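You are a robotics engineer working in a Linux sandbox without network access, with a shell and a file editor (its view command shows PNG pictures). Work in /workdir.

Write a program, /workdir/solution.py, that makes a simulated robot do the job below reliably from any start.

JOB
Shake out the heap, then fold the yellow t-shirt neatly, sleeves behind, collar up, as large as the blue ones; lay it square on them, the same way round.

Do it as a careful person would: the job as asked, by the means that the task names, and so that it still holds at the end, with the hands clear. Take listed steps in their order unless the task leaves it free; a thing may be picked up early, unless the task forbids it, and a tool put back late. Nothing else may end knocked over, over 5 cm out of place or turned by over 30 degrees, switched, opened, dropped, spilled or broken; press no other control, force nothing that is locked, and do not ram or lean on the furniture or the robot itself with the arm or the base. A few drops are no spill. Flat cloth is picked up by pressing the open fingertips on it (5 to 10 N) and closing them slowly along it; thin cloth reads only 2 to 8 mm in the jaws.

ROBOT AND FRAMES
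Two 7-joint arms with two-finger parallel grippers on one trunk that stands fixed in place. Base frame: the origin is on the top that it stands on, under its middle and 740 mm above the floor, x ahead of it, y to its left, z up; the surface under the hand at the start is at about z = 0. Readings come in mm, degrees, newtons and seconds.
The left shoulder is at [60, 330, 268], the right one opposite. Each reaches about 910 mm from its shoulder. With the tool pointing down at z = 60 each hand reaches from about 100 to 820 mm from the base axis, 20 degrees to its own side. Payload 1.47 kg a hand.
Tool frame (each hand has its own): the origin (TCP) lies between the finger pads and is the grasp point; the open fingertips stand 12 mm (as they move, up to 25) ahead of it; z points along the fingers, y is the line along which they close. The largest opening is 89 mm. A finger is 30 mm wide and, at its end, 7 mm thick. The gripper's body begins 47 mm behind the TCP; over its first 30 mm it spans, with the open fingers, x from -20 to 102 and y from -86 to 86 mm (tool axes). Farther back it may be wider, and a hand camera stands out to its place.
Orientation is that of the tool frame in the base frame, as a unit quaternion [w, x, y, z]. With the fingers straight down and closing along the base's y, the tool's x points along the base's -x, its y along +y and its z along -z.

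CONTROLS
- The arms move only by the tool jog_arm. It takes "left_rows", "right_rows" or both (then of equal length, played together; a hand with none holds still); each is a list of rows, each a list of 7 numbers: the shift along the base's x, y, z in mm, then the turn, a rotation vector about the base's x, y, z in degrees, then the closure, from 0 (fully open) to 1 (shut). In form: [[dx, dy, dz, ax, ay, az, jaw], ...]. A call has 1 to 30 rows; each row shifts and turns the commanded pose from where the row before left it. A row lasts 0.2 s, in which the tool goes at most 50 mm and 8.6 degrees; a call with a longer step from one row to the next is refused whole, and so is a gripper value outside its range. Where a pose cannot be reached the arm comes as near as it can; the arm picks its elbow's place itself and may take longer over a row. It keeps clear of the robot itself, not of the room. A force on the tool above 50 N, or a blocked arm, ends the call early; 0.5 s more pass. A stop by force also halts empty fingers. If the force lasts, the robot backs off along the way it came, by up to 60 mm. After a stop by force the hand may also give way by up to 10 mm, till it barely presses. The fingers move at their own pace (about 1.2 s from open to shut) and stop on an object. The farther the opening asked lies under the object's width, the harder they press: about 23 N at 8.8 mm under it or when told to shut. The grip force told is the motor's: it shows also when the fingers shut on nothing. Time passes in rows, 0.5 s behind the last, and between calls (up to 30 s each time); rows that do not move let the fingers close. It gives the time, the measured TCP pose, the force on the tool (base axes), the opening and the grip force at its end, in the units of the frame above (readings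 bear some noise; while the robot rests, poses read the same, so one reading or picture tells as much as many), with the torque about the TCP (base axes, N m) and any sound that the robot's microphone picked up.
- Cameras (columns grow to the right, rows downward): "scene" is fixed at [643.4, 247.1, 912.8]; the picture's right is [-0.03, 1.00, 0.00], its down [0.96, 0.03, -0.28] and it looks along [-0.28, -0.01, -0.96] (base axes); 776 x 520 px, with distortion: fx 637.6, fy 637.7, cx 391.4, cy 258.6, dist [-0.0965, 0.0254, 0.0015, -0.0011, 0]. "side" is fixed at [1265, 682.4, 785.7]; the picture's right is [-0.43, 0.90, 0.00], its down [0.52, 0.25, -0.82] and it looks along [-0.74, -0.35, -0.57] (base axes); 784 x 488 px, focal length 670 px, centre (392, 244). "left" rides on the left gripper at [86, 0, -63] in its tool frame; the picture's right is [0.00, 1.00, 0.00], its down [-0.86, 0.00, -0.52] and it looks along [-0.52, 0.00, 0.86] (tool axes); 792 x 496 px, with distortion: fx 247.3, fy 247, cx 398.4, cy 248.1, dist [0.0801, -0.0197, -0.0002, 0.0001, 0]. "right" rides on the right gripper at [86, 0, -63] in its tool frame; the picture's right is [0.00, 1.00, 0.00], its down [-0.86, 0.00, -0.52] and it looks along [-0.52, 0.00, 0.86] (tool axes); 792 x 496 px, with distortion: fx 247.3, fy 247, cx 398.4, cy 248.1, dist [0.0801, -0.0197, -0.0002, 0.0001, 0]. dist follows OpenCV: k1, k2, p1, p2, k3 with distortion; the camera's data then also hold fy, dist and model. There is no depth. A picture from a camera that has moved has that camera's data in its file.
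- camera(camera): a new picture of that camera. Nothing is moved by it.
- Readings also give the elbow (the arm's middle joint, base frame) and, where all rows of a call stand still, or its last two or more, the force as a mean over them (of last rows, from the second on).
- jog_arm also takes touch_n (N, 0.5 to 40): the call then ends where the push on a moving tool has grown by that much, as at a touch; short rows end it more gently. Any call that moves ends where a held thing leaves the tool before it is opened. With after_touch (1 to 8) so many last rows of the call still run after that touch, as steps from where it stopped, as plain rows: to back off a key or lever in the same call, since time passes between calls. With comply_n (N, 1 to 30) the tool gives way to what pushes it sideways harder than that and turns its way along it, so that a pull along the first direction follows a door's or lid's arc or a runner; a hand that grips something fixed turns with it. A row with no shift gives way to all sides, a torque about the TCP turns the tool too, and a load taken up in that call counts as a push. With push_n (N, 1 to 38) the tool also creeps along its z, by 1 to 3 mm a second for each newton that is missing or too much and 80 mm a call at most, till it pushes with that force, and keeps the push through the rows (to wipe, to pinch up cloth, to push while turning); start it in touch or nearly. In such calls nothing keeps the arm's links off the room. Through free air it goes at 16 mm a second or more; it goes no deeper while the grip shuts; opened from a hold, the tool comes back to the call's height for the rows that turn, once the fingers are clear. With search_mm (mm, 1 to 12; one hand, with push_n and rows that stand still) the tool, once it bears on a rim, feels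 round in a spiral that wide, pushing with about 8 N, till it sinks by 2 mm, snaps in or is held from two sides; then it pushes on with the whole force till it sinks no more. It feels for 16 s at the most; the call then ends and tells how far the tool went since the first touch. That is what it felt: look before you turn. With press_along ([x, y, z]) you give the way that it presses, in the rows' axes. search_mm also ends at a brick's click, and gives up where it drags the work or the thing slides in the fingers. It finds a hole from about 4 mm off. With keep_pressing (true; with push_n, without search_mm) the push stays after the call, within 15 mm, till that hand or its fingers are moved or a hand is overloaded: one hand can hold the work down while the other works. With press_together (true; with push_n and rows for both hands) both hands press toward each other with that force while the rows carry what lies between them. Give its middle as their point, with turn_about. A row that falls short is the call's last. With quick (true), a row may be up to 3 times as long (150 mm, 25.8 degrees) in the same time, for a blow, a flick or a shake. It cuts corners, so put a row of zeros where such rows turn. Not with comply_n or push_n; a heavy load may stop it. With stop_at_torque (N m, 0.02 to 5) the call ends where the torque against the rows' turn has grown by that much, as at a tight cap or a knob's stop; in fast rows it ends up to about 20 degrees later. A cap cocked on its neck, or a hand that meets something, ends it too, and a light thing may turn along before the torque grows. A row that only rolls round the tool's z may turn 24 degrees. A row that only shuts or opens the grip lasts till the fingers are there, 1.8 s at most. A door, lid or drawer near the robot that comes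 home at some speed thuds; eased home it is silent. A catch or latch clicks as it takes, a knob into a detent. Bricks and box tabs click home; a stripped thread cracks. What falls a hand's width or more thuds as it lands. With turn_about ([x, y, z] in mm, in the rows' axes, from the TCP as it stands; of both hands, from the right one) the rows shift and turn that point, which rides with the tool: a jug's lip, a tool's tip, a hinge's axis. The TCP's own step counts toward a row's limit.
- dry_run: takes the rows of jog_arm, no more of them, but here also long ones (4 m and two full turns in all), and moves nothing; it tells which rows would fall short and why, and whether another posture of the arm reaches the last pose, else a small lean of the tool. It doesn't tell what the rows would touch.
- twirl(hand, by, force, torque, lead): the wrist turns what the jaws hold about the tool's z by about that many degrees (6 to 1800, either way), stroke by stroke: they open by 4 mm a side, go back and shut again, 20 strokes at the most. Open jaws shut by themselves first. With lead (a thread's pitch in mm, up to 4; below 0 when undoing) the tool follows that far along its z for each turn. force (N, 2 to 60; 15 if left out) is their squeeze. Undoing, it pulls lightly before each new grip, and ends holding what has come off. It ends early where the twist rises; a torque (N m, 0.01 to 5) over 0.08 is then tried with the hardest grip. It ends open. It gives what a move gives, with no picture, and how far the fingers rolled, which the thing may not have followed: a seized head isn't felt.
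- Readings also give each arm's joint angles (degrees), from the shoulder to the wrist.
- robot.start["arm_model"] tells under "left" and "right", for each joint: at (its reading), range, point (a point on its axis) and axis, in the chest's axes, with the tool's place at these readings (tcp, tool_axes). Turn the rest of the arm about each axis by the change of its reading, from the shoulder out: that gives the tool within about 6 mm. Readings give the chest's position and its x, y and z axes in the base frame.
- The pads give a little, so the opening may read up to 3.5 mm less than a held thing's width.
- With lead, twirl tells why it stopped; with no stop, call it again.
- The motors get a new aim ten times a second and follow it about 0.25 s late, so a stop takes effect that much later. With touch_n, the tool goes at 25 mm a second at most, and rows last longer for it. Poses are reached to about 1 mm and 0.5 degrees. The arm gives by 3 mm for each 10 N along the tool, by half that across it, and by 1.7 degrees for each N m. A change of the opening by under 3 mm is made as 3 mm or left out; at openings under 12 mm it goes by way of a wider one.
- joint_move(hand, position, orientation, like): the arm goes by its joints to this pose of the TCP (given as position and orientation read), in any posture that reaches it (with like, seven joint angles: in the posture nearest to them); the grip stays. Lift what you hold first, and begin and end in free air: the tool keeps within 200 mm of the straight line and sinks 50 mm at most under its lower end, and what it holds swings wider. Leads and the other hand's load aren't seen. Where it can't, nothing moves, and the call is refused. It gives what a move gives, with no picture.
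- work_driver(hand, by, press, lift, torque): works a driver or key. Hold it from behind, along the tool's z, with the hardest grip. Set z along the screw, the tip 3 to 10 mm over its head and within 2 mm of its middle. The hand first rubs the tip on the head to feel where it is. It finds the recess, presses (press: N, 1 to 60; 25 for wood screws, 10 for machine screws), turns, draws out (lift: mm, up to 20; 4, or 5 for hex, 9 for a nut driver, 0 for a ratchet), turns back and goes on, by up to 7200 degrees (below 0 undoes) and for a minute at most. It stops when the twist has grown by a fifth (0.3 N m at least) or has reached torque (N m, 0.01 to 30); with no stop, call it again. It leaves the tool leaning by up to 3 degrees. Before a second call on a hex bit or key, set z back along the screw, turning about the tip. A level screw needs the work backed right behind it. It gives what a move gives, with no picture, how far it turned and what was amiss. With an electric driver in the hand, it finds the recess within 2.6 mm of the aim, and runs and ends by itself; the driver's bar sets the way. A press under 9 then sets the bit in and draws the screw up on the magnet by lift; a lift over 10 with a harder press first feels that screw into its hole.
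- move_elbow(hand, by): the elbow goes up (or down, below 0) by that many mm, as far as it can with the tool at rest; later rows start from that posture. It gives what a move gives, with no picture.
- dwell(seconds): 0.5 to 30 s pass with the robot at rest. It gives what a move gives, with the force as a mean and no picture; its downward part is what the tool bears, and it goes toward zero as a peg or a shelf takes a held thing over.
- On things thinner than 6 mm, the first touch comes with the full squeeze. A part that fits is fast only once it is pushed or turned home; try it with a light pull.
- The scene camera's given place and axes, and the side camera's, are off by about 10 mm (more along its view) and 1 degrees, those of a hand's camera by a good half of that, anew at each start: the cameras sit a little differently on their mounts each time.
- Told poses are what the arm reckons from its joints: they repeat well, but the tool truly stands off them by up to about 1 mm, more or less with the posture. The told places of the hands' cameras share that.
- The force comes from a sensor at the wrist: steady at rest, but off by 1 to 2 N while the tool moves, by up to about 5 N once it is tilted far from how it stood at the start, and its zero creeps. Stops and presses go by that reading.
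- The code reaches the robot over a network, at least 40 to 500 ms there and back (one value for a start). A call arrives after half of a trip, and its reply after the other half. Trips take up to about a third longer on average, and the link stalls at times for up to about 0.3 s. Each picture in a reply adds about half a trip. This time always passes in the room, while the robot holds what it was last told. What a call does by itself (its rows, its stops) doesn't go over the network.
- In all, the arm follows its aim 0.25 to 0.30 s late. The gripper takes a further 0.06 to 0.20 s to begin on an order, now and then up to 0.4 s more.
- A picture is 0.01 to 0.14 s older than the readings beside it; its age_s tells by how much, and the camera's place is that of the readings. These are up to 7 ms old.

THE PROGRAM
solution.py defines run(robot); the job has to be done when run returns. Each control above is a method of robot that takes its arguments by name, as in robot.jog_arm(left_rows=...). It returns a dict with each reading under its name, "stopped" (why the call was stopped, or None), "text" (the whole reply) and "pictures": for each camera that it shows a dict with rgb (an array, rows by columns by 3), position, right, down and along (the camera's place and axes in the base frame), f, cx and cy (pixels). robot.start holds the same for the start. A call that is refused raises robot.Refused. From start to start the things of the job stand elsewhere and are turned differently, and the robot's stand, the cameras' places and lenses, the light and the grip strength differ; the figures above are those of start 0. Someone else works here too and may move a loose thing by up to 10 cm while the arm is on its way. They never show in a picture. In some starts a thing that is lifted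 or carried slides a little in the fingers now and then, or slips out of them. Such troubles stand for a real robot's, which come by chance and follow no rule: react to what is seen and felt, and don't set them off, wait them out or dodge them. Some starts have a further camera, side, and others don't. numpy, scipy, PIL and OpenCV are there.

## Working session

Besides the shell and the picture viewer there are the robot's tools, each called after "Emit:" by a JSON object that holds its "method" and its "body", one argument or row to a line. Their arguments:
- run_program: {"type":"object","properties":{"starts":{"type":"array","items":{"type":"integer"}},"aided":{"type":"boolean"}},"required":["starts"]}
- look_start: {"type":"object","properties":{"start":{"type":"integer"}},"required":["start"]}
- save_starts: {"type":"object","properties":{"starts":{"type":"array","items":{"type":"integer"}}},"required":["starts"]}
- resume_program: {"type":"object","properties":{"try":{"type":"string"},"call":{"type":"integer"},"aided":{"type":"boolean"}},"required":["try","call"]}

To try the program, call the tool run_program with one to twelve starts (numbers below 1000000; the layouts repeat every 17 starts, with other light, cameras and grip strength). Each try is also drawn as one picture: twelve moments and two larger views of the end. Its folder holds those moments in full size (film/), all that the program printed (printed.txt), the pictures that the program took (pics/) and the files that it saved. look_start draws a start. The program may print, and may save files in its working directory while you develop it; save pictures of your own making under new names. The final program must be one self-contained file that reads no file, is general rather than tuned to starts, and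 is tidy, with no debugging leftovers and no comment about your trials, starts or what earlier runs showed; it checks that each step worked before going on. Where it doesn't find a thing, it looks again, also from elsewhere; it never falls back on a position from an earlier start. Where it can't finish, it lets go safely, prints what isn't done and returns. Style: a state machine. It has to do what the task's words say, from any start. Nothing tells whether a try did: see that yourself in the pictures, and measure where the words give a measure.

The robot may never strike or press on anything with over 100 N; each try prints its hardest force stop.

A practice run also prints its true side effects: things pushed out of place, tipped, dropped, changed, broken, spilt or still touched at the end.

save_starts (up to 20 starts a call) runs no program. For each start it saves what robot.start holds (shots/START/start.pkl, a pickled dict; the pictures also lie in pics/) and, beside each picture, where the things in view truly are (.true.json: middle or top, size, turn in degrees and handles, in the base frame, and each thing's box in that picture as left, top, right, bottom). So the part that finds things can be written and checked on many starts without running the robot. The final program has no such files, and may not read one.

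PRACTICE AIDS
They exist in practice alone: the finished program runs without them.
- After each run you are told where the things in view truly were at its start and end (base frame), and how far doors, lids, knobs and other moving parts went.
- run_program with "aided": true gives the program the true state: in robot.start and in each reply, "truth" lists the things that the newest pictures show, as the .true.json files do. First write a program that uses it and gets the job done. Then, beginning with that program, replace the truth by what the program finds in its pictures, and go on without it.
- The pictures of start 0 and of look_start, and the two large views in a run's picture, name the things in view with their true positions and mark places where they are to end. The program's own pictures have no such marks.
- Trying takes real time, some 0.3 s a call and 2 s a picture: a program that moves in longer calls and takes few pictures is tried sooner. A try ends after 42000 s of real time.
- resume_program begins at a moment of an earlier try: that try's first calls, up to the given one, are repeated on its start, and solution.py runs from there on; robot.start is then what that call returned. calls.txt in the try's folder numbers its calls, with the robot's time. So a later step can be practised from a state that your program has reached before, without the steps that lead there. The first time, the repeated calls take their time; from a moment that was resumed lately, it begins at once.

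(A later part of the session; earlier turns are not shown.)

View /tmp/m.jpg

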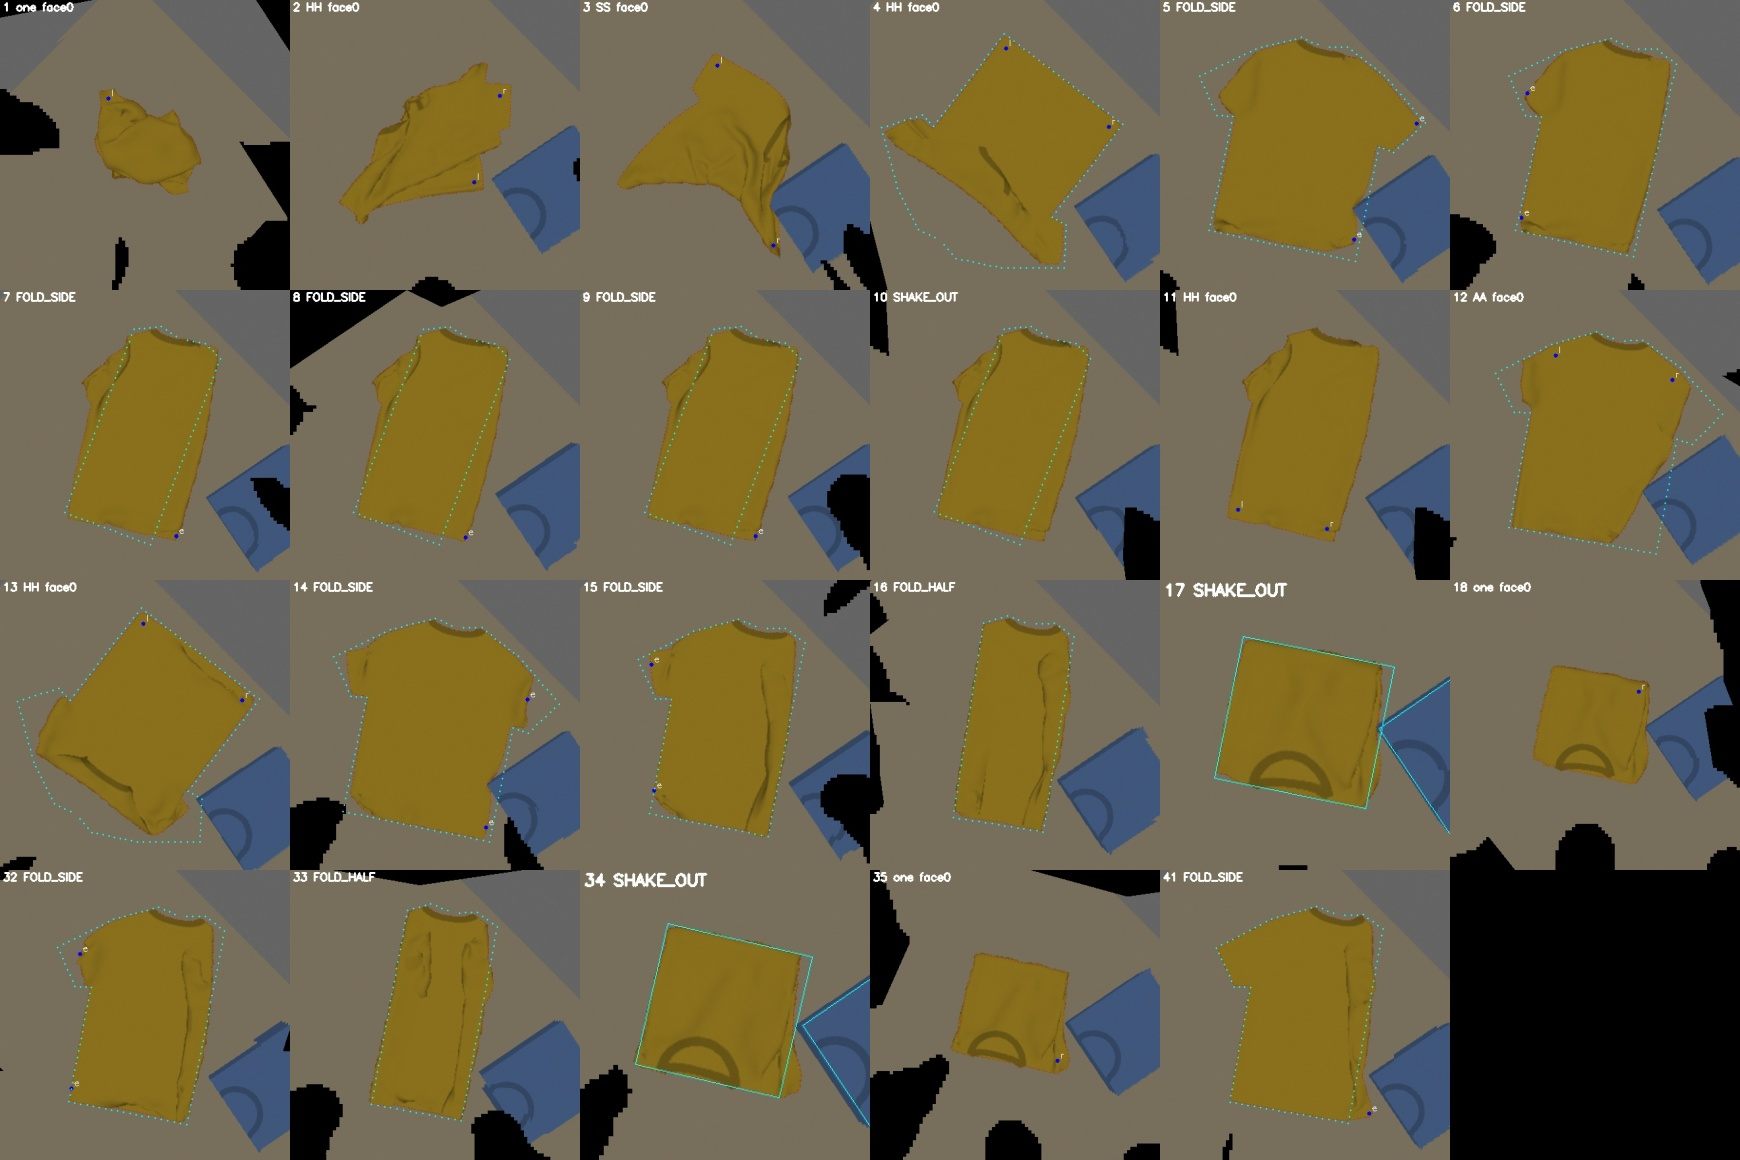

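```bash
cd /workdir; cat > /tmp/e.py <<'E'
import sys; sys.path.insert(0,'/workdir/dev')
from ed import edit
edit('src/c_body.py',
('''            if reply["stopped"]:
                return
''','''            if reply["stopped"]:
                return
        for hand, (place, _) in self.poses.items():
            if "push_n" not in options and norm(self.body.pose(hand)[0] - place) > 45:
                raise Trouble(f"the {hand} hand did not get where it was sent")
'''))
edit('src/e_moves.py',
("steep = unit(eyes[:, None] - points)[..., 2]","steep = np.abs(unit(eyes[:, None] - points)[..., 2])"),
('''        self.travel(goals)
        for hand, course in courses.items():
            posture = self.body.posture(hand)[None]
            if self.planner.roll(hand, posture, course.positions[None], course.frames[None])[0][0] > 12:
                raise Trouble(f"the {hand} arm cannot do the move from the posture it took")
''','''        self.travel(goals)
        if not self.can_follow(courses, 0):
            raise Trouble("the arms cannot do the move from the postures they took")

    def can_follow(self, courses, first):
        """Whether the arms can go on from where they are through the courses' keys from this one on."""
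        others = None
        for hand, course in courses.items():
            positions, frames = (np.r_[[now], keys[first:]] for now, keys in zip(self.body.pose(hand), (course.positions, course.frames)))
            strain, postures = self.planner.roll(hand, self.body.posture(hand)[None], positions[None], frames[None], others)
            if strain[0] > 14:
                return False
            others = self.body.arms[hand].spheres(postures[0])
        return True
'''),
('''    def stretch(self, span):
        """Move the hands apart till the cloth between them is taut, or up to a span. Gives the span to keep."""
        rows = Rows(self.body, HANDS)
        across = rows.poses["left"][0] - rows.poses["right"][0]
        half = unit(across) * (span - norm(across)) / 2
        if span > norm(across) + 8:
            rows.by({"left": half, "right": -half}, 50).play(touch_n=TAUT)
        self.check_hold(HANDS)
        return norm(self.body.pose("left")[0] - self.body.pose("right")[0]) - 8
''','''    def stretch(self, courses, key):
        """Move the hands apart toward a key till the cloth is taut, and narrow the courses to that span.
        If the arms cannot go on so close together, one of them lets go."""
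        rows = Rows(self.body, courses)
        rows.by({hand: course.positions[key] - course.positions[key - 1] for hand, course in courses.items()}, 50)
        rows.play(touch_n=TAUT)
        span = norm(self.body.pose("left")[0] - self.body.pose("right")[0]) - 8 * bool(self.body.now["stopped"])
        planned = {hand: course.positions for hand, course in courses.items()}
        middle = sum(planned.values()) / 2
        for hand, course in courses.items():
            course.positions = middle + unit(planned[hand] - middle) * span / 2
        if not self.can_follow(courses, key):
            Rows(self.body, [min(HANDS, key=self.body.width)]).by(0 * UP, opening=40.0).play()
            for hand, course in courses.items():
                course.positions = planned[hand]
'''))
edit('src/f_plans.py',
('''        """Pinch, rise in two keys to the top of the path, come down it, stroke on and leave."""''',
'''        """Pinch, rise in three keys, move apart to the top of the path, come down it, stroke on and leave."""'''),
('''            for share, height in ((0.1, 0.3), (0.55, 0.8)):
''','''            for share, height in ((0.1, 0.3), (0.55, 0.8), (1, 1)):
'''),
('''                out = unit(out) * min(0.92 * norm(out), norm(path[0] - top))
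''','''                out = unit(out) * max(min(0.94 * norm(out), norm(path[0] - top) - 8), 0)
'''),
('''            rise = []
''','''            rise = []
''') ,
('''                                yaw + share * (last_yaw - yaw), 80 * height, 70 * height + 25, swing + 15))
''','''                                yaw + share * (last_yaw - yaw), 85 * height, 40 * height + 35, swing + 15 * (share < 1)))
'''),
('''        self.folding -= self.folding.min()
''','''        self.folding -= self.folding.min()
        self.astray = norm(self.frames.at([0, 240]) - self.frames[self.folding.argmin()].at([0, 240]))
'''))
edit('src/h_holds.py',("return lambda side: 0.7 * holding.min(0) + 0.1 * holding.max(0)","return lambda side: 0.7 * holding.min(0) + 0.1 * holding.max(0) + spots.astray / 50"))
s=open('/workdir/src/i_job.py').read()
s=s[:s.index('def set_span')]+s[s.index('def run(robot)'):]
open('/workdir/src/i_job.py','w').write(s)
edit('src/i_job.py',
('''        if len(courses) == 2:
            set_span(courses, 0.97 * norm(grips["left"].middle - grips["right"].middle) - 15)
''',''),
('''            set_span(courses, self.handler.stretch(hold.span))
        (Rows(self.body, courses).along(courses, [4.4, 4, 4.4, 4], 600).rest(2)
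         .along(courses, [5, 6], 350).along(courses, [7], 300).play())
''','''            self.handler.stretch(courses, 5)
        (Rows(self.body, courses).along(courses, [5], 240).along(courses, [5.45, 5, 5.45, 5], 600).rest(2)
         .along(courses, [6, 7], 350).along(courses, [8], 300).play())
'''),
('''        self.frame = frame = fit_pattern(self.outline, pattern(self.folds), [self.frame, moved])
''','''        points = pattern(self.folds)
        self.frame = frame = fit_pattern(self.outline, points[points[:, 0] * self.side < 70], [self.frame, moved])
'''))
E
python /tmp/e.py; cd dev; export OMP_NUM_THREADS=1; sed -i 's/^QUIET=False/QUIET=False; import os; lib.MOST_HANDLINGS=int(os.environ.get("MOST",36))/; s/\[round(c.strain,1) for/[round(float(c.strain),1) for/' hooks.py; pkill -STOP -f "gen.py 1";  (MOST=14 timeout 560 python mock.py 3 14 > /tmp/a.log 2>&1 &  MOST=14 timeout 560 python mock.py 2 9 > /tmp/b.log 2>&1; wait); pkill -CONT -f "gen.py 1"; cat /tmp/a.log /tmp/b.log | grep -v "^seeing\|^shaking\|^checking\|^folding" | cut -c1-200
```

```text
=== MOCK 3
room -46.0 523 549
finding the pile of blue shirts
   MOCK clearance -7 jm {'left': (-7, 13, -7, [388.0, -55.0, 276.0]), 'right': (181, 26, 181, [356.0, -495.0, 351.0])}
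  PILE [-266.3  233.4    0. ] 43.8 [204.5 225.8]
  SEE 1 area 41240 open 0 flat 0 face 0 [] contrast 0.000 None 
  HOLD one {'r': [292.0, -136.0]} spot [616. -21.] 192 top 548 strain [0.2] 2s
  SEE 2 area 82296 open 0 flat 0 face 0 [] contrast 0.000 None 
  HOLD HH {'l': [593.0, -25.0], 'r': [397.0, -206.0]} spot [554.  44.] 216 top 475 strain [5.4, 0.0] 4s
  SEE 3 area 156656 open 1 flat 1 face -1 [ 6.1  0.9 10.   7.9  7.4] contrast 0.120 ([592.0, 58.0], 216) 
  HOLD AA {'l': [191.0, -69.0], 'r': [322.0, -277.0]} spot [512.  87.] 228 top 438 strain [2.9, 0.3] 5s
  SEE 4 area 138392 open 0 flat 0 face 0 [37.3  0.1 15.8  4.9 17.6] contrast 0.000 ([244.0, -213.0], 46) 
  HOLD HH {'l': [161.0, -96.0], 'r': [375.0, -286.0]} spot [554.  44.] 216 top 475 strain [7.8, 0.0] 3s
  SEE 5 area 155744 open 1 flat 1 face -1 [10.8 -1.2  8.   7.2  7.9] contrast 0.120 ([579.0, 47.0], 214) 
  HOLD HH {'l': [461.0, 142.0], 'r': [619.0, -79.0]} spot [238. 198.] 288 top 414 strain [7.4, 0.0] 5s
  CARRY {'l': [[174.0, 170.0], [-478.0, 321.0]]} to misfit 172
  FOLDS {1: 105} FOLD_SIDE [[161.0, 46.0], [246.0, 334.0]] 
  SEE 7 area 161308 open 1 flat 1 face 1 [ 4.8 -1.9  1.9  7.2  4.8] contrast 0.019 ([234.0, 226.0], 288) 
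  FOLDS {1: 91, -1: 118} FOLD_SIDE [[168.0, 30.0], [252.0, 334.0]] 
    profile 1 [ 85 105 104  93  87  87  92  92  93  94  94  93  92  91  90  89  92  94]
  FOLDS {1: 91, -1: 118} FOLD_SIDE [[111.0, 46.0]] 
    profile 1 [ 90 111 112  98  86  87  90  91  91  92  91  91  90  90  91  91  92  95]
    profile -1 [145 140 136 134 136 137 137 136 133 130 127 128 127 127 127 124 124 122]
  FOLDS {1: 91, -1: 118} FOLD_SIDE [[120.0, 38.0]] 
    profile 1 [103 124 124 118 106 106 107 106 105 106 104 102 100  98  99  97  95  97]
    profile -1 [118 115 115 114 119 120 120 120 120 117 117 117 118 118 118 118 118 117]
  FOLDS {1: 91, -1: 118} FOLD_SIDE [[122.0, 38.0]] 
    profile 1 [100 124 121 116 115 115 113 112 110 110 106 106 102 101  98  97  94  93]
    profile -1 [105 112 114 121 125 126 125 120 119 119 118 117 118 117 117 117 116 116]
  FOLDS {1: 91, -1: 118} SHAKE_OUT  
    profile 1 [122 134 132 131 129 131 129 128 127 126 125 123 122 119 117 116 114 113]
    profile -1 [ 90 112 115 117 118 120 123 125 129 125 116 118 117 119 118 118 117 112]
  HOLD one {'r': [459.0, -133.0]} spot [616. -21.] 192 top 548 strain [0.0] 3s
  SEE 13 area 67844 open 0 flat 0 face 0 [] contrast 0.000 None 
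  HOLD AH {'l': [587.0, -11.0], 'r': [140.0, -125.0]} spot [470. 130.] 240 top 410 strain [5.5, 7.9] 5s
  SEE 14 area 93936 open 0 flat 0 face 0 [] contrast 0.000 None 
  HOLD HH {'l': [658.0, -1.0], 'r': [429.0, -138.0]} spot [554.  44.] 216 top 475 strain [6.8, 0.0] 4s
   MOCK clearance 10 jog {'left': (10, 20, 10, [32.0, -139.0, 475.0]), 'right': (207, 4, 205, [218.0, -396.0, 475.0])}
   MOCK clearance 6 jog {'left': (6, 13, 6, [33.0, -140.0, 475.0]), 'right': (206, 4, 205, [217.0, -394.0, 475.0])}
   MOCK clearance 5 jog {'left': (5, 13, 5, [33.0, -140.0, 475.0]), 'right': (206, 4, 205, [217.0, -394.0, 475.0])}
   MOCK clearance 5 jog {'left': (5, 13, 5, [33.0, -140.0, 475.0]), 'right': (205, 4, 205, [217.0, -394.0, 475.0])}
  CARRY {'l': [[365.0, -8.0], [-509.0, 329.0]]} to misfit 189
  FOLDS {1: 105} FOLD_SIDE [[156.0, 30.0], [205.0, 334.0]] 
  SEE 16 area 155256 open 1 flat 1 face 1 [ 6.6 -0.2 10.2  5.   8.2] contrast 0.000 ([569.0, 64.0], 219) 
  FOLDS {1: 105} FOLD_SIDE [[107.0, 30.0]] 
    profile 1 [106 108 106 105 102  98  99  98  92  91  91  91  89  87  86  84  81  81]
Not done: the yellow shirt does not lie folded on the pile. Stopped while folding a side in: the shirt has been handled 14 times.
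=== END 3 extent [556.7   0.7] [874.4 480.4] sim 567 s, real 243 s
=== MOCK 14
room 135.0 295 423
finding the pile of blue shirts
  PILE [ 492.4 -316.8    0. ] -150.1 [202.3 223. ]
  SEE 1 area 39124 open 0 flat 0 face 0 [] contrast 0.000 None 
  HOLD one {'l': [264.0, 27.0]} spot [ 631. -168.] 156 top 548 strain [0.0] 2s
  SEE 2 area 67544 open 0 flat 0 face 0 [] contrast 0.000 None 
  HOLD AH {'l': [192.0, -6.0], 'r': [621.0, -159.0]} spot [ 270. -317.] 48 top 410 strain [0.3, 0.2] 3s
  SEE 3 area 79524 open 0 flat 0 face 0 [] contrast 0.000 None 
  HOLD AS {'l': [310.0, -102.0], 'r': [393.0, -447.0]} spot [ 185. -274.] 60 top 429 strain [2.2, 2.1] 3s
  SEE 4 area 135720 open 0 flat 0 face 0 [30.  -5.8 16.9 13.3 19. ] contrast 0.000 ([457.0, -244.0], 155) 
  HOLD HS {'l': [250.0, 107.0], 'r': [476.0, -105.0]} spot [ 270. -317.] 48 top 410 strain [0.4, 0.4] 3s
  SEE 5 area 135320 open 0 flat 0 face 0 [33.  -1.3  4.3 19.9 19.3] contrast 0.000 ([539.0, -390.0], 125) 
  HOLD AA {'l': [409.0, 17.0], 'r': [201.0, -138.0]} spot [ 206. -253.] 60 top 438 strain [0.4, 2.1] 4s
   MOCK clearance 8 jm {'left': (195, 6, 195, [433.0, -252.0, 238.0]), 'right': (59, 13, 59, [449.0, -115.0, 447.0])}
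  SEE 6 area 142468 open 1 flat 0 face -1 [14.4 -1.  16.9  6.7 15.3] contrast 0.120 ([420.0, 110.0], 239) 
  HOLD HH {'l': [286.0, 159.0], 'r': [519.0, -1.0]} spot [ 185. -274.] 48 top 475 strain [0.5, 0.7] 4s
  SEE 7 area 139304 open 0 flat 0 face 0 [25.4 -2.5 17.7  6.3 17.1] contrast 0.000 ([196.0, -286.0], 49) 
  HOLD HH {'l': [114.0, -152.0], 'r': [308.0, -345.0]} spot [ 185. -274.] 48 top 475 strain [0.1, 3.3] 3s
  there is no free way for the arms
   MOCK clearance 10 jm {'left': (196, 6, 196, [424.0, -241.0, 229.0]), 'right': (55, 12, 55, [470.0, -74.0, 341.0])}
  SEE 8 area 140168 open 0 flat 0 face 0 [25.3 -1.7 16.3  5.9 16.6] contrast 0.000 ([196.0, -285.0], 49) 
  HOLD HH {'l': [116.0, -154.0], 'r': [307.0, -344.0]} spot [ 185. -274.] 48 top 475 strain [0.4, 3.6] 3s
  there is no free way for the arms
  SEE 9 area 139076 open 0 flat 0 face 0 [23.  -2.9 19.   8.4 17.2] contrast 0.000 ([176.0, -289.0], 46) 
  HOLD HH {'l': [117.0, -153.0], 'r': [309.0, -347.0]} spot [ 185. -274.] 48 top 475 strain [0.3, 2.6] 3s
   MOCK clearance 8 jm {'left': (125, 26, 125, [131.0, -161.0, 122.0]), 'right': (59, 12, 59, [309.0, -347.0, 113.0])}
  SEE 10 area 141724 open 0 flat 0 face 0 [19.2  2.4 11.3  8.  15.7] contrast 0.000 ([186.0, -288.0], 52) 
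  HOLD AA {'l': [343.0, 89.0], 'r': [525.0, -70.0]} spot [ 185. -274.] 48 top 438 strain [0.6, 1.5] 3s
  SEE 11 area 128968 open 0 flat 0 face 0 [33.1  0.3 17.2  4.8 22.8] contrast 0.000 ([463.0, 41.0], 230) 
  HOLD HH {'l': [334.0, 104.0], 'r': [552.0, -81.0]} spot [ 185. -274.] 48 top 475 strain [0.5, 4.9] 3s
   MOCK clearance 8 jog {'left': (50, 18, 50, [59.0, -187.0, 125.0]), 'right': (35, 9, 35, [285.0, -391.0, 125.0])}
  SEE 12 area 152764 open 1 flat 0 face 1 [18.4 -0.8  9.  10.6  9.6] contrast 0.000 ([175.0, -291.0], 51) 
  HOLD AA {'l': [322.0, 107.0], 'r': [531.0, -61.0]} spot [ 185. -274.] 48 top 438 strain [0.2, 1.0] 4s
  SEE 13 area 134136 open 0 flat 0 face 0 [31.4  0.  16.9  3.8 19.9] contrast 0.000 ([454.0, 35.0], 230) 
  HOLD HH {'l': [329.0, 107.0], 'r': [545.0, -88.0]} spot [ 185. -274.] 48 top 475 strain [0.4, 1.0] 4s
  SEE 14 area 154308 open 1 flat 0 face 1 [18.7 -1.2  6.6  4.8  8.7] contrast 0.001 ([175.0, -285.0], 49) 
  HOLD HH {'l': [91.0, -184.0], 'r': [303.0, -355.0]} spot [ 185. -274.] 48 top 475 strain [0.5, 5.1] 5s
  there is no free way for the arms
  SEE 15 area 156068 open 1 flat 0 face 1 [17.9 -0.2  5.6  4.4  7.7] contrast 0.000 ([174.0, -285.0], 49) 
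  HOLD HH {'l': [86.0, -183.0], 'r': [303.0, -355.0]} spot [ 185. -274.] 48 top 475 strain [0.4, 3.3] 5s
  there is no free way for the arms
  SEE 16 area 154500 open 1 flat 0 face 1 [18.9 -0.8  6.5  4.3  8.6] contrast 0.000 ([175.0, -285.0], 49) 
  HOLD HH {'l': [87.0, -183.0], 'r': [302.0, -353.0]} spot [ 185. -274.] 48 top 475 strain [3.2, 3.2] 4s
  there is no free way for the arms
  SEE 17 area 154372 open 1 flat 0 face 1 [18.5 -1.8  6.7  3.7  8.7] contrast 0.001 ([175.0, -286.0], 49) 
  HOLD HH {'l': [90.0, -179.0], 'r': [303.0, -354.0]} spot [ 185. -274.] 48 top 475 strain [0.1, 3.0] 4s
  there is no free way for the arms
  SEE 18 area 154784 open 1 flat 0 face 1 [18.6 -1.5  6.3  3.9  8.5] contrast 0.000 ([176.0, -286.0], 49) 
  HOLD HH {'l': [89.0, -182.0], 'r': [302.0, -353.0]} spot [ 185. -274.] 48 top 475 strain [0.7, 9.1] 4s
  there is no free way for the arms
  SEE 19 area 154000 open 1 flat 0 face 1 [18.5 -1.6  6.7  4.1  8.9] contrast 0.000 ([175.0, -286.0], 49) 
  HOLD HH {'l': [89.0, -181.0], 'r': [303.0, -357.0]} spot [ 185. -274.] 48 top 475 strain [0.6, 5.5] 5s
  there is no free way for the arms
  SEE 20 area 154768 open 1 flat 0 face 1 [18.3 -1.1  6.4  4.3  8.5] contrast 0.001 ([176.0, -286.0], 49) 
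  HOLD HH {'l': [90.0, -183.0], 'r': [302.0, -351.0]} spot [ 185. -274.] 48 top 475 strain [1.4, 4.5] 2s
  there is no free way for the arms
  SEE 21 area 153288 open 1 flat 0 face 1 [19.5 -1.6  6.8  4.6  9.3] contrast 0.001 ([175.0, -285.0], 49) 
=== MOCK 2
room -44.0 625 537
finding the pile of blue shirts
  there is no free way for the arms
finding the pile of blue shirts
  PILE [-216.6   97.7    0. ] 50.1 [208.9 230.5]
  SEE 1 area 43384 open 0 flat 0 face 0 [] contrast 0.000 None 
  HOLD one {'r': [236.0, -59.0]} spot [ 640. -122.] 180 top 548 strain [0.0] 2s
  SEE 2 area 63696 open 0 flat 0 face 0 [] contrast 0.000 None 
  HOLD AS {'l': [604.0, -139.0], 'r': [255.0, -188.0]} spot [531.  67.] 228 top 429 strain [2.9, 0.2] 4s
  SEE 3 area 120492 open 0 flat 0 face 0 [66.5  0.  10.6  1.4 27.5] contrast 0.000 ([329.0, -198.0], 55) 
  HOLD HH {'l': [226.0, -94.0], 'r': [463.0, -260.0]} spot [575. -17.] 216 top 414 strain [5.5, 0.0] 5s
  CARRY {'l': [[367.0, -72.0], [-341.0, 109.0]]} to misfit 40
  FOLDS {1: 107} FOLD_SIDE [[163.0, 30.0], [246.0, 334.0]] 
  SEE 5 area 165244 open 1 flat 1 face 1 [ 3.5 -0.6  1.9  2.1  2.6] contrast 0.000 ([579.0, -11.0], 216) 
  FOLDS {1: 105, -1: 109} FOLD_SIDE [[168.0, 30.0], [251.0, 334.0]] 
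    profile 1 [108 108 105 104 105 107 105 109 107 108 107 105 103 103 103 102 104 104]
  FOLDS {1: 104, -1: 115} FOLD_HALF  
    profile 1 [104 103 102 103 104 106 107 108 107 107 106 105 105 105 104 104 104 103]
    profile -1 [112 126 123 117 118 121 120 119 119 117 115 114 113 112 110 108 107 103]
  there is no free way for the arms
  there is no free way for the arms
  there is no free way for the arms
  there is no free way for the arms
  the folded shirt is not neat: size
  PACKET at [671.2 317.3] turn -16.0 size [251.4 226. ] want [213.9 241.5] misfit 716 {'size': 1.97, 'sticking out': 0.62, 'corners': 0.46, 'collar': 1.11} pile [-216.9   97.6] 50.1 
  HOLD one {'r': [363.0, -55.0]} spot [ 640. -122.] 180 top 548 strain [0.0] 2s
  SEE 9 area 62104 open 0 flat 0 face 0 [] contrast 0.000 None 
  HOLD HS {'l': [639.0, -117.0], 'r': [314.0, -148.0]} spot [531.  25.] 228 top 410 strain [3.6, 0.0] 3s
  SEE 10 area 89644 open 0 flat 0 face 0 [] contrast 0.000 None 
  HOLD HH {'l': [223.0, 65.0], 'r': [309.0, -171.0]} spot [595.   5.] 216 top 475 strain [9.0, 0.0] 4s
  SEE 11 area 138944 open 1 flat 0 face 1 [15.6 -1.3 19.2 11.2 17.3] contrast 0.012 ([603.0, 12.0], 213) 
  HOLD HH {'l': [494.0, 79.0], 'r': [660.0, -119.0]} spot [574.  26.] 216 top 475 strain [7.6, 0.0] 4s
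  SEE 12 area 139540 open 0 flat 0 face 0 [18.8  0.1 16.5  5.  16.9] contrast 0.000 ([579.0, 30.0], 218) 
  HOLD HH {'l': [469.0, 126.0], 'r': [642.0, -84.0]} spot [574.  26.] 216 top 475 strain [6.6, 0.0] 5s
  SEE 13 area 145552 open 0 flat 0 face 0 [15.5 -2.5 15.  10.9 13.6] contrast 0.000 ([599.0, 41.0], 216) 
  HOLD AA {'l': [193.0, -81.0], 'r': [323.0, -291.0]} spot [531.  67.] 228 top 438 strain [6.4, 0.7] 4s
  SEE 14 area 138724 open 0 flat 0 face 0 [33.5  0.8  9.   6.8 17.4] contrast 0.000 ([240.0, -237.0], 49) 
  HOLD HH {'l': [171.0, -112.0], 'r': [360.0, -310.0]} spot [575. -17.] 216 top 414 strain [7.5, 0.0] 4s
  SEE 15 area 163516 open 1 flat 1 face 1 [5.7 0.7 1.8 4.2 3.6] contrast 0.000 ([581.0, -4.0], 214) 
  there is no free way for the arms
  CARRY {'l': [[367.0, -56.0], [-341.0, 109.0]]} to misfit 40
  FOLDS {1: 107} FOLD_SIDE [[165.0, 30.0], [246.0, 334.0]] 
  SEE 16 area 163428 open 1 flat 1 face 1 [5.8 0.5 2.  4.2 3.7] contrast 0.001 ([582.0, -4.0], 214) 
  there is no free way for the arms
  FOLDS {1: 107} FOLD_SIDE [[152.0, 30.0], [241.0, 326.0]] 
    profile 1 [150 152 154 154 156 156 156 156 157 156 194 213 232 245 224 191 164 133]
  FOLDS {1: 109, -1: 105} FOLD_SIDE [[167.0, 30.0], [252.0, 334.0]] 
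    profile 1 [112 113 115 113 112 110 109 109 109 111 111 109 109 108 108 106 105 106]
Not done: the yellow shirt does not lie folded on the pile. Stopped while folding a side in: the shirt has been handled 14 times.
=== END 2 extent [446.2 -37.8] [828.1 460.4] sim 649 s, real 353 s
=== MOCK 9
room -46.0 715 555
finding the pile of blue shirts
  PILE [-158.2  123.2    0. ] 61.2 [206.5 227.9]
  SEE 1 area 45484 open 0 flat 0 face 0 [] contrast 0.000 None 
  HOLD one {'r': [349.0, -442.0]} spot [482.  84.] 252 top 548 strain [0.0] 2s
  SEE 2 area 77128 open 0 flat 0 face 0 [] contrast 0.000 None 
  HOLD AS {'l': [503.0, 59.0], 'r': [325.0, -249.0]} spot [503.  62.] 228 top 429 strain [2.0, 0.0] 5s
  SEE 3 area 92596 open 0 flat 0 face 0 [] contrast 0.000 None 
  HOLD AA {'l': [286.0, -63.0], 'r': [531.0, -115.0]} spot [587.  18.] 216 top 438 strain [5.1, 0.2] 6s
  SEE 4 area 82304 open 0 flat 0 face 0 [] contrast 0.000 None 
  HOLD SS {'l': [405.0, 169.0], 'r': [620.0, -150.0]} spot [545.  19.] 228 top 410 strain [1.7, 0.0] 4s
  SEE 5 area 125748 open 0 flat 0 face 0 [62.5  1.1  4.   4.  24.6] contrast 0.000 ([310.0, -240.0], 48) 
  HOLD HH {'l': [220.0, -125.0], 'r': [425.0, -312.0]} spot [587.  18.] 216 top 475 strain [7.3, 0.0] 4s
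  SEE 6 area 166448 open 1 flat 1 face -1 [6.  1.7 2.  5.1 2. ] contrast 0.120 ([609.0, 32.0], 217) 
  HOLD HH {'l': [506.0, 132.0], 'r': [669.0, -82.0]} spot [205. -18.] 324 top 414 strain [0.4, 0.0] 3s
  CARRY {'l': [[266.0, 33.0], [569.0, -34.0]], 'r': [[416.0, -73.0], [460.0, -181.0]]} to misfit 659
  FOLDS {1: 106} FOLD_SIDE [[157.0, 70.0], [199.0, 334.0]] 
  SEE 8 area 155556 open 1 flat 1 face 1 [ 6.   0.  11.   9.4  8. ] contrast 0.021 ([198.0, -15.0], 325) 
  FOLDS {1: 106} FOLD_SIDE [[134.0, 46.0]] 
    profile 1 [ 93 135 128 112 102 104 101 101 102 100 100 100 101  97  97  97  95  92]
  FOLDS {1: 100, -1: 112} FOLD_SIDE [[168.0, 30.0], [210.0, 334.0]] 
    profile 1 [ 95 104 108 104 106 105 101 103 103 101 100 100  99  98  97  96  94  88]
  FOLDS {1: 100, -1: 112} FOLD_SIDE [[134.0, 30.0]] 
    profile 1 [ 94  95  99  98  97 101 101 100 102 104 102 101 103 102 103 101  98  94]
    profile -1 [134 135 133 131 131 128 127 124 124 122 119 118 115 112 110 105 103 100]
  FOLDS {1: 99, -1: 112} FOLD_SIDE [[137.0, 30.0]] 
    profile 1 [ 99  99  95  98 100  99  99 102 103 102 101 106 105 105 101  98  97  94]
    profile -1 [139 137 135 132 131 127 126 127 125 122 122 119 117 116 113 109 107 104]
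  FOLDS {1: 99, -1: 121} FOLD_HALF  
    profile 1 [ 98  97  96 100  99  98 100 102 102 102 103 105 105 102 101  98  96  91]
    profile -1 [135 135 131 130 127 125 125 124 121 121 121 117 116 117 114 110 109 105]
  the folded shirt is not neat: size
  PACKET at [489.9  19.3] turn 84.7 size [248.  231.9] want [211.5 238.9] misfit 511 {'size': 1.92, 'sticking out': 0.73, 'corners': 0.36, 'collar': 0.44} pile [-157.4  122.8] 60.9 
  HOLD one {'r': [263.0, 45.0]} spot [ 625. -237.] 156 top 548 strain [0.0] 1s
  SEE 15 area 64540 open 0 flat 0 face 0 [] contrast 0.000 None 
  HOLD one {'r': [622.0, -217.0]} spot [ 625. -237.] 156 top 548 strain [0.0] 1s
  SEE 16 area 68048 open 0 flat 0 face 0 [] contrast 0.000 None 
```

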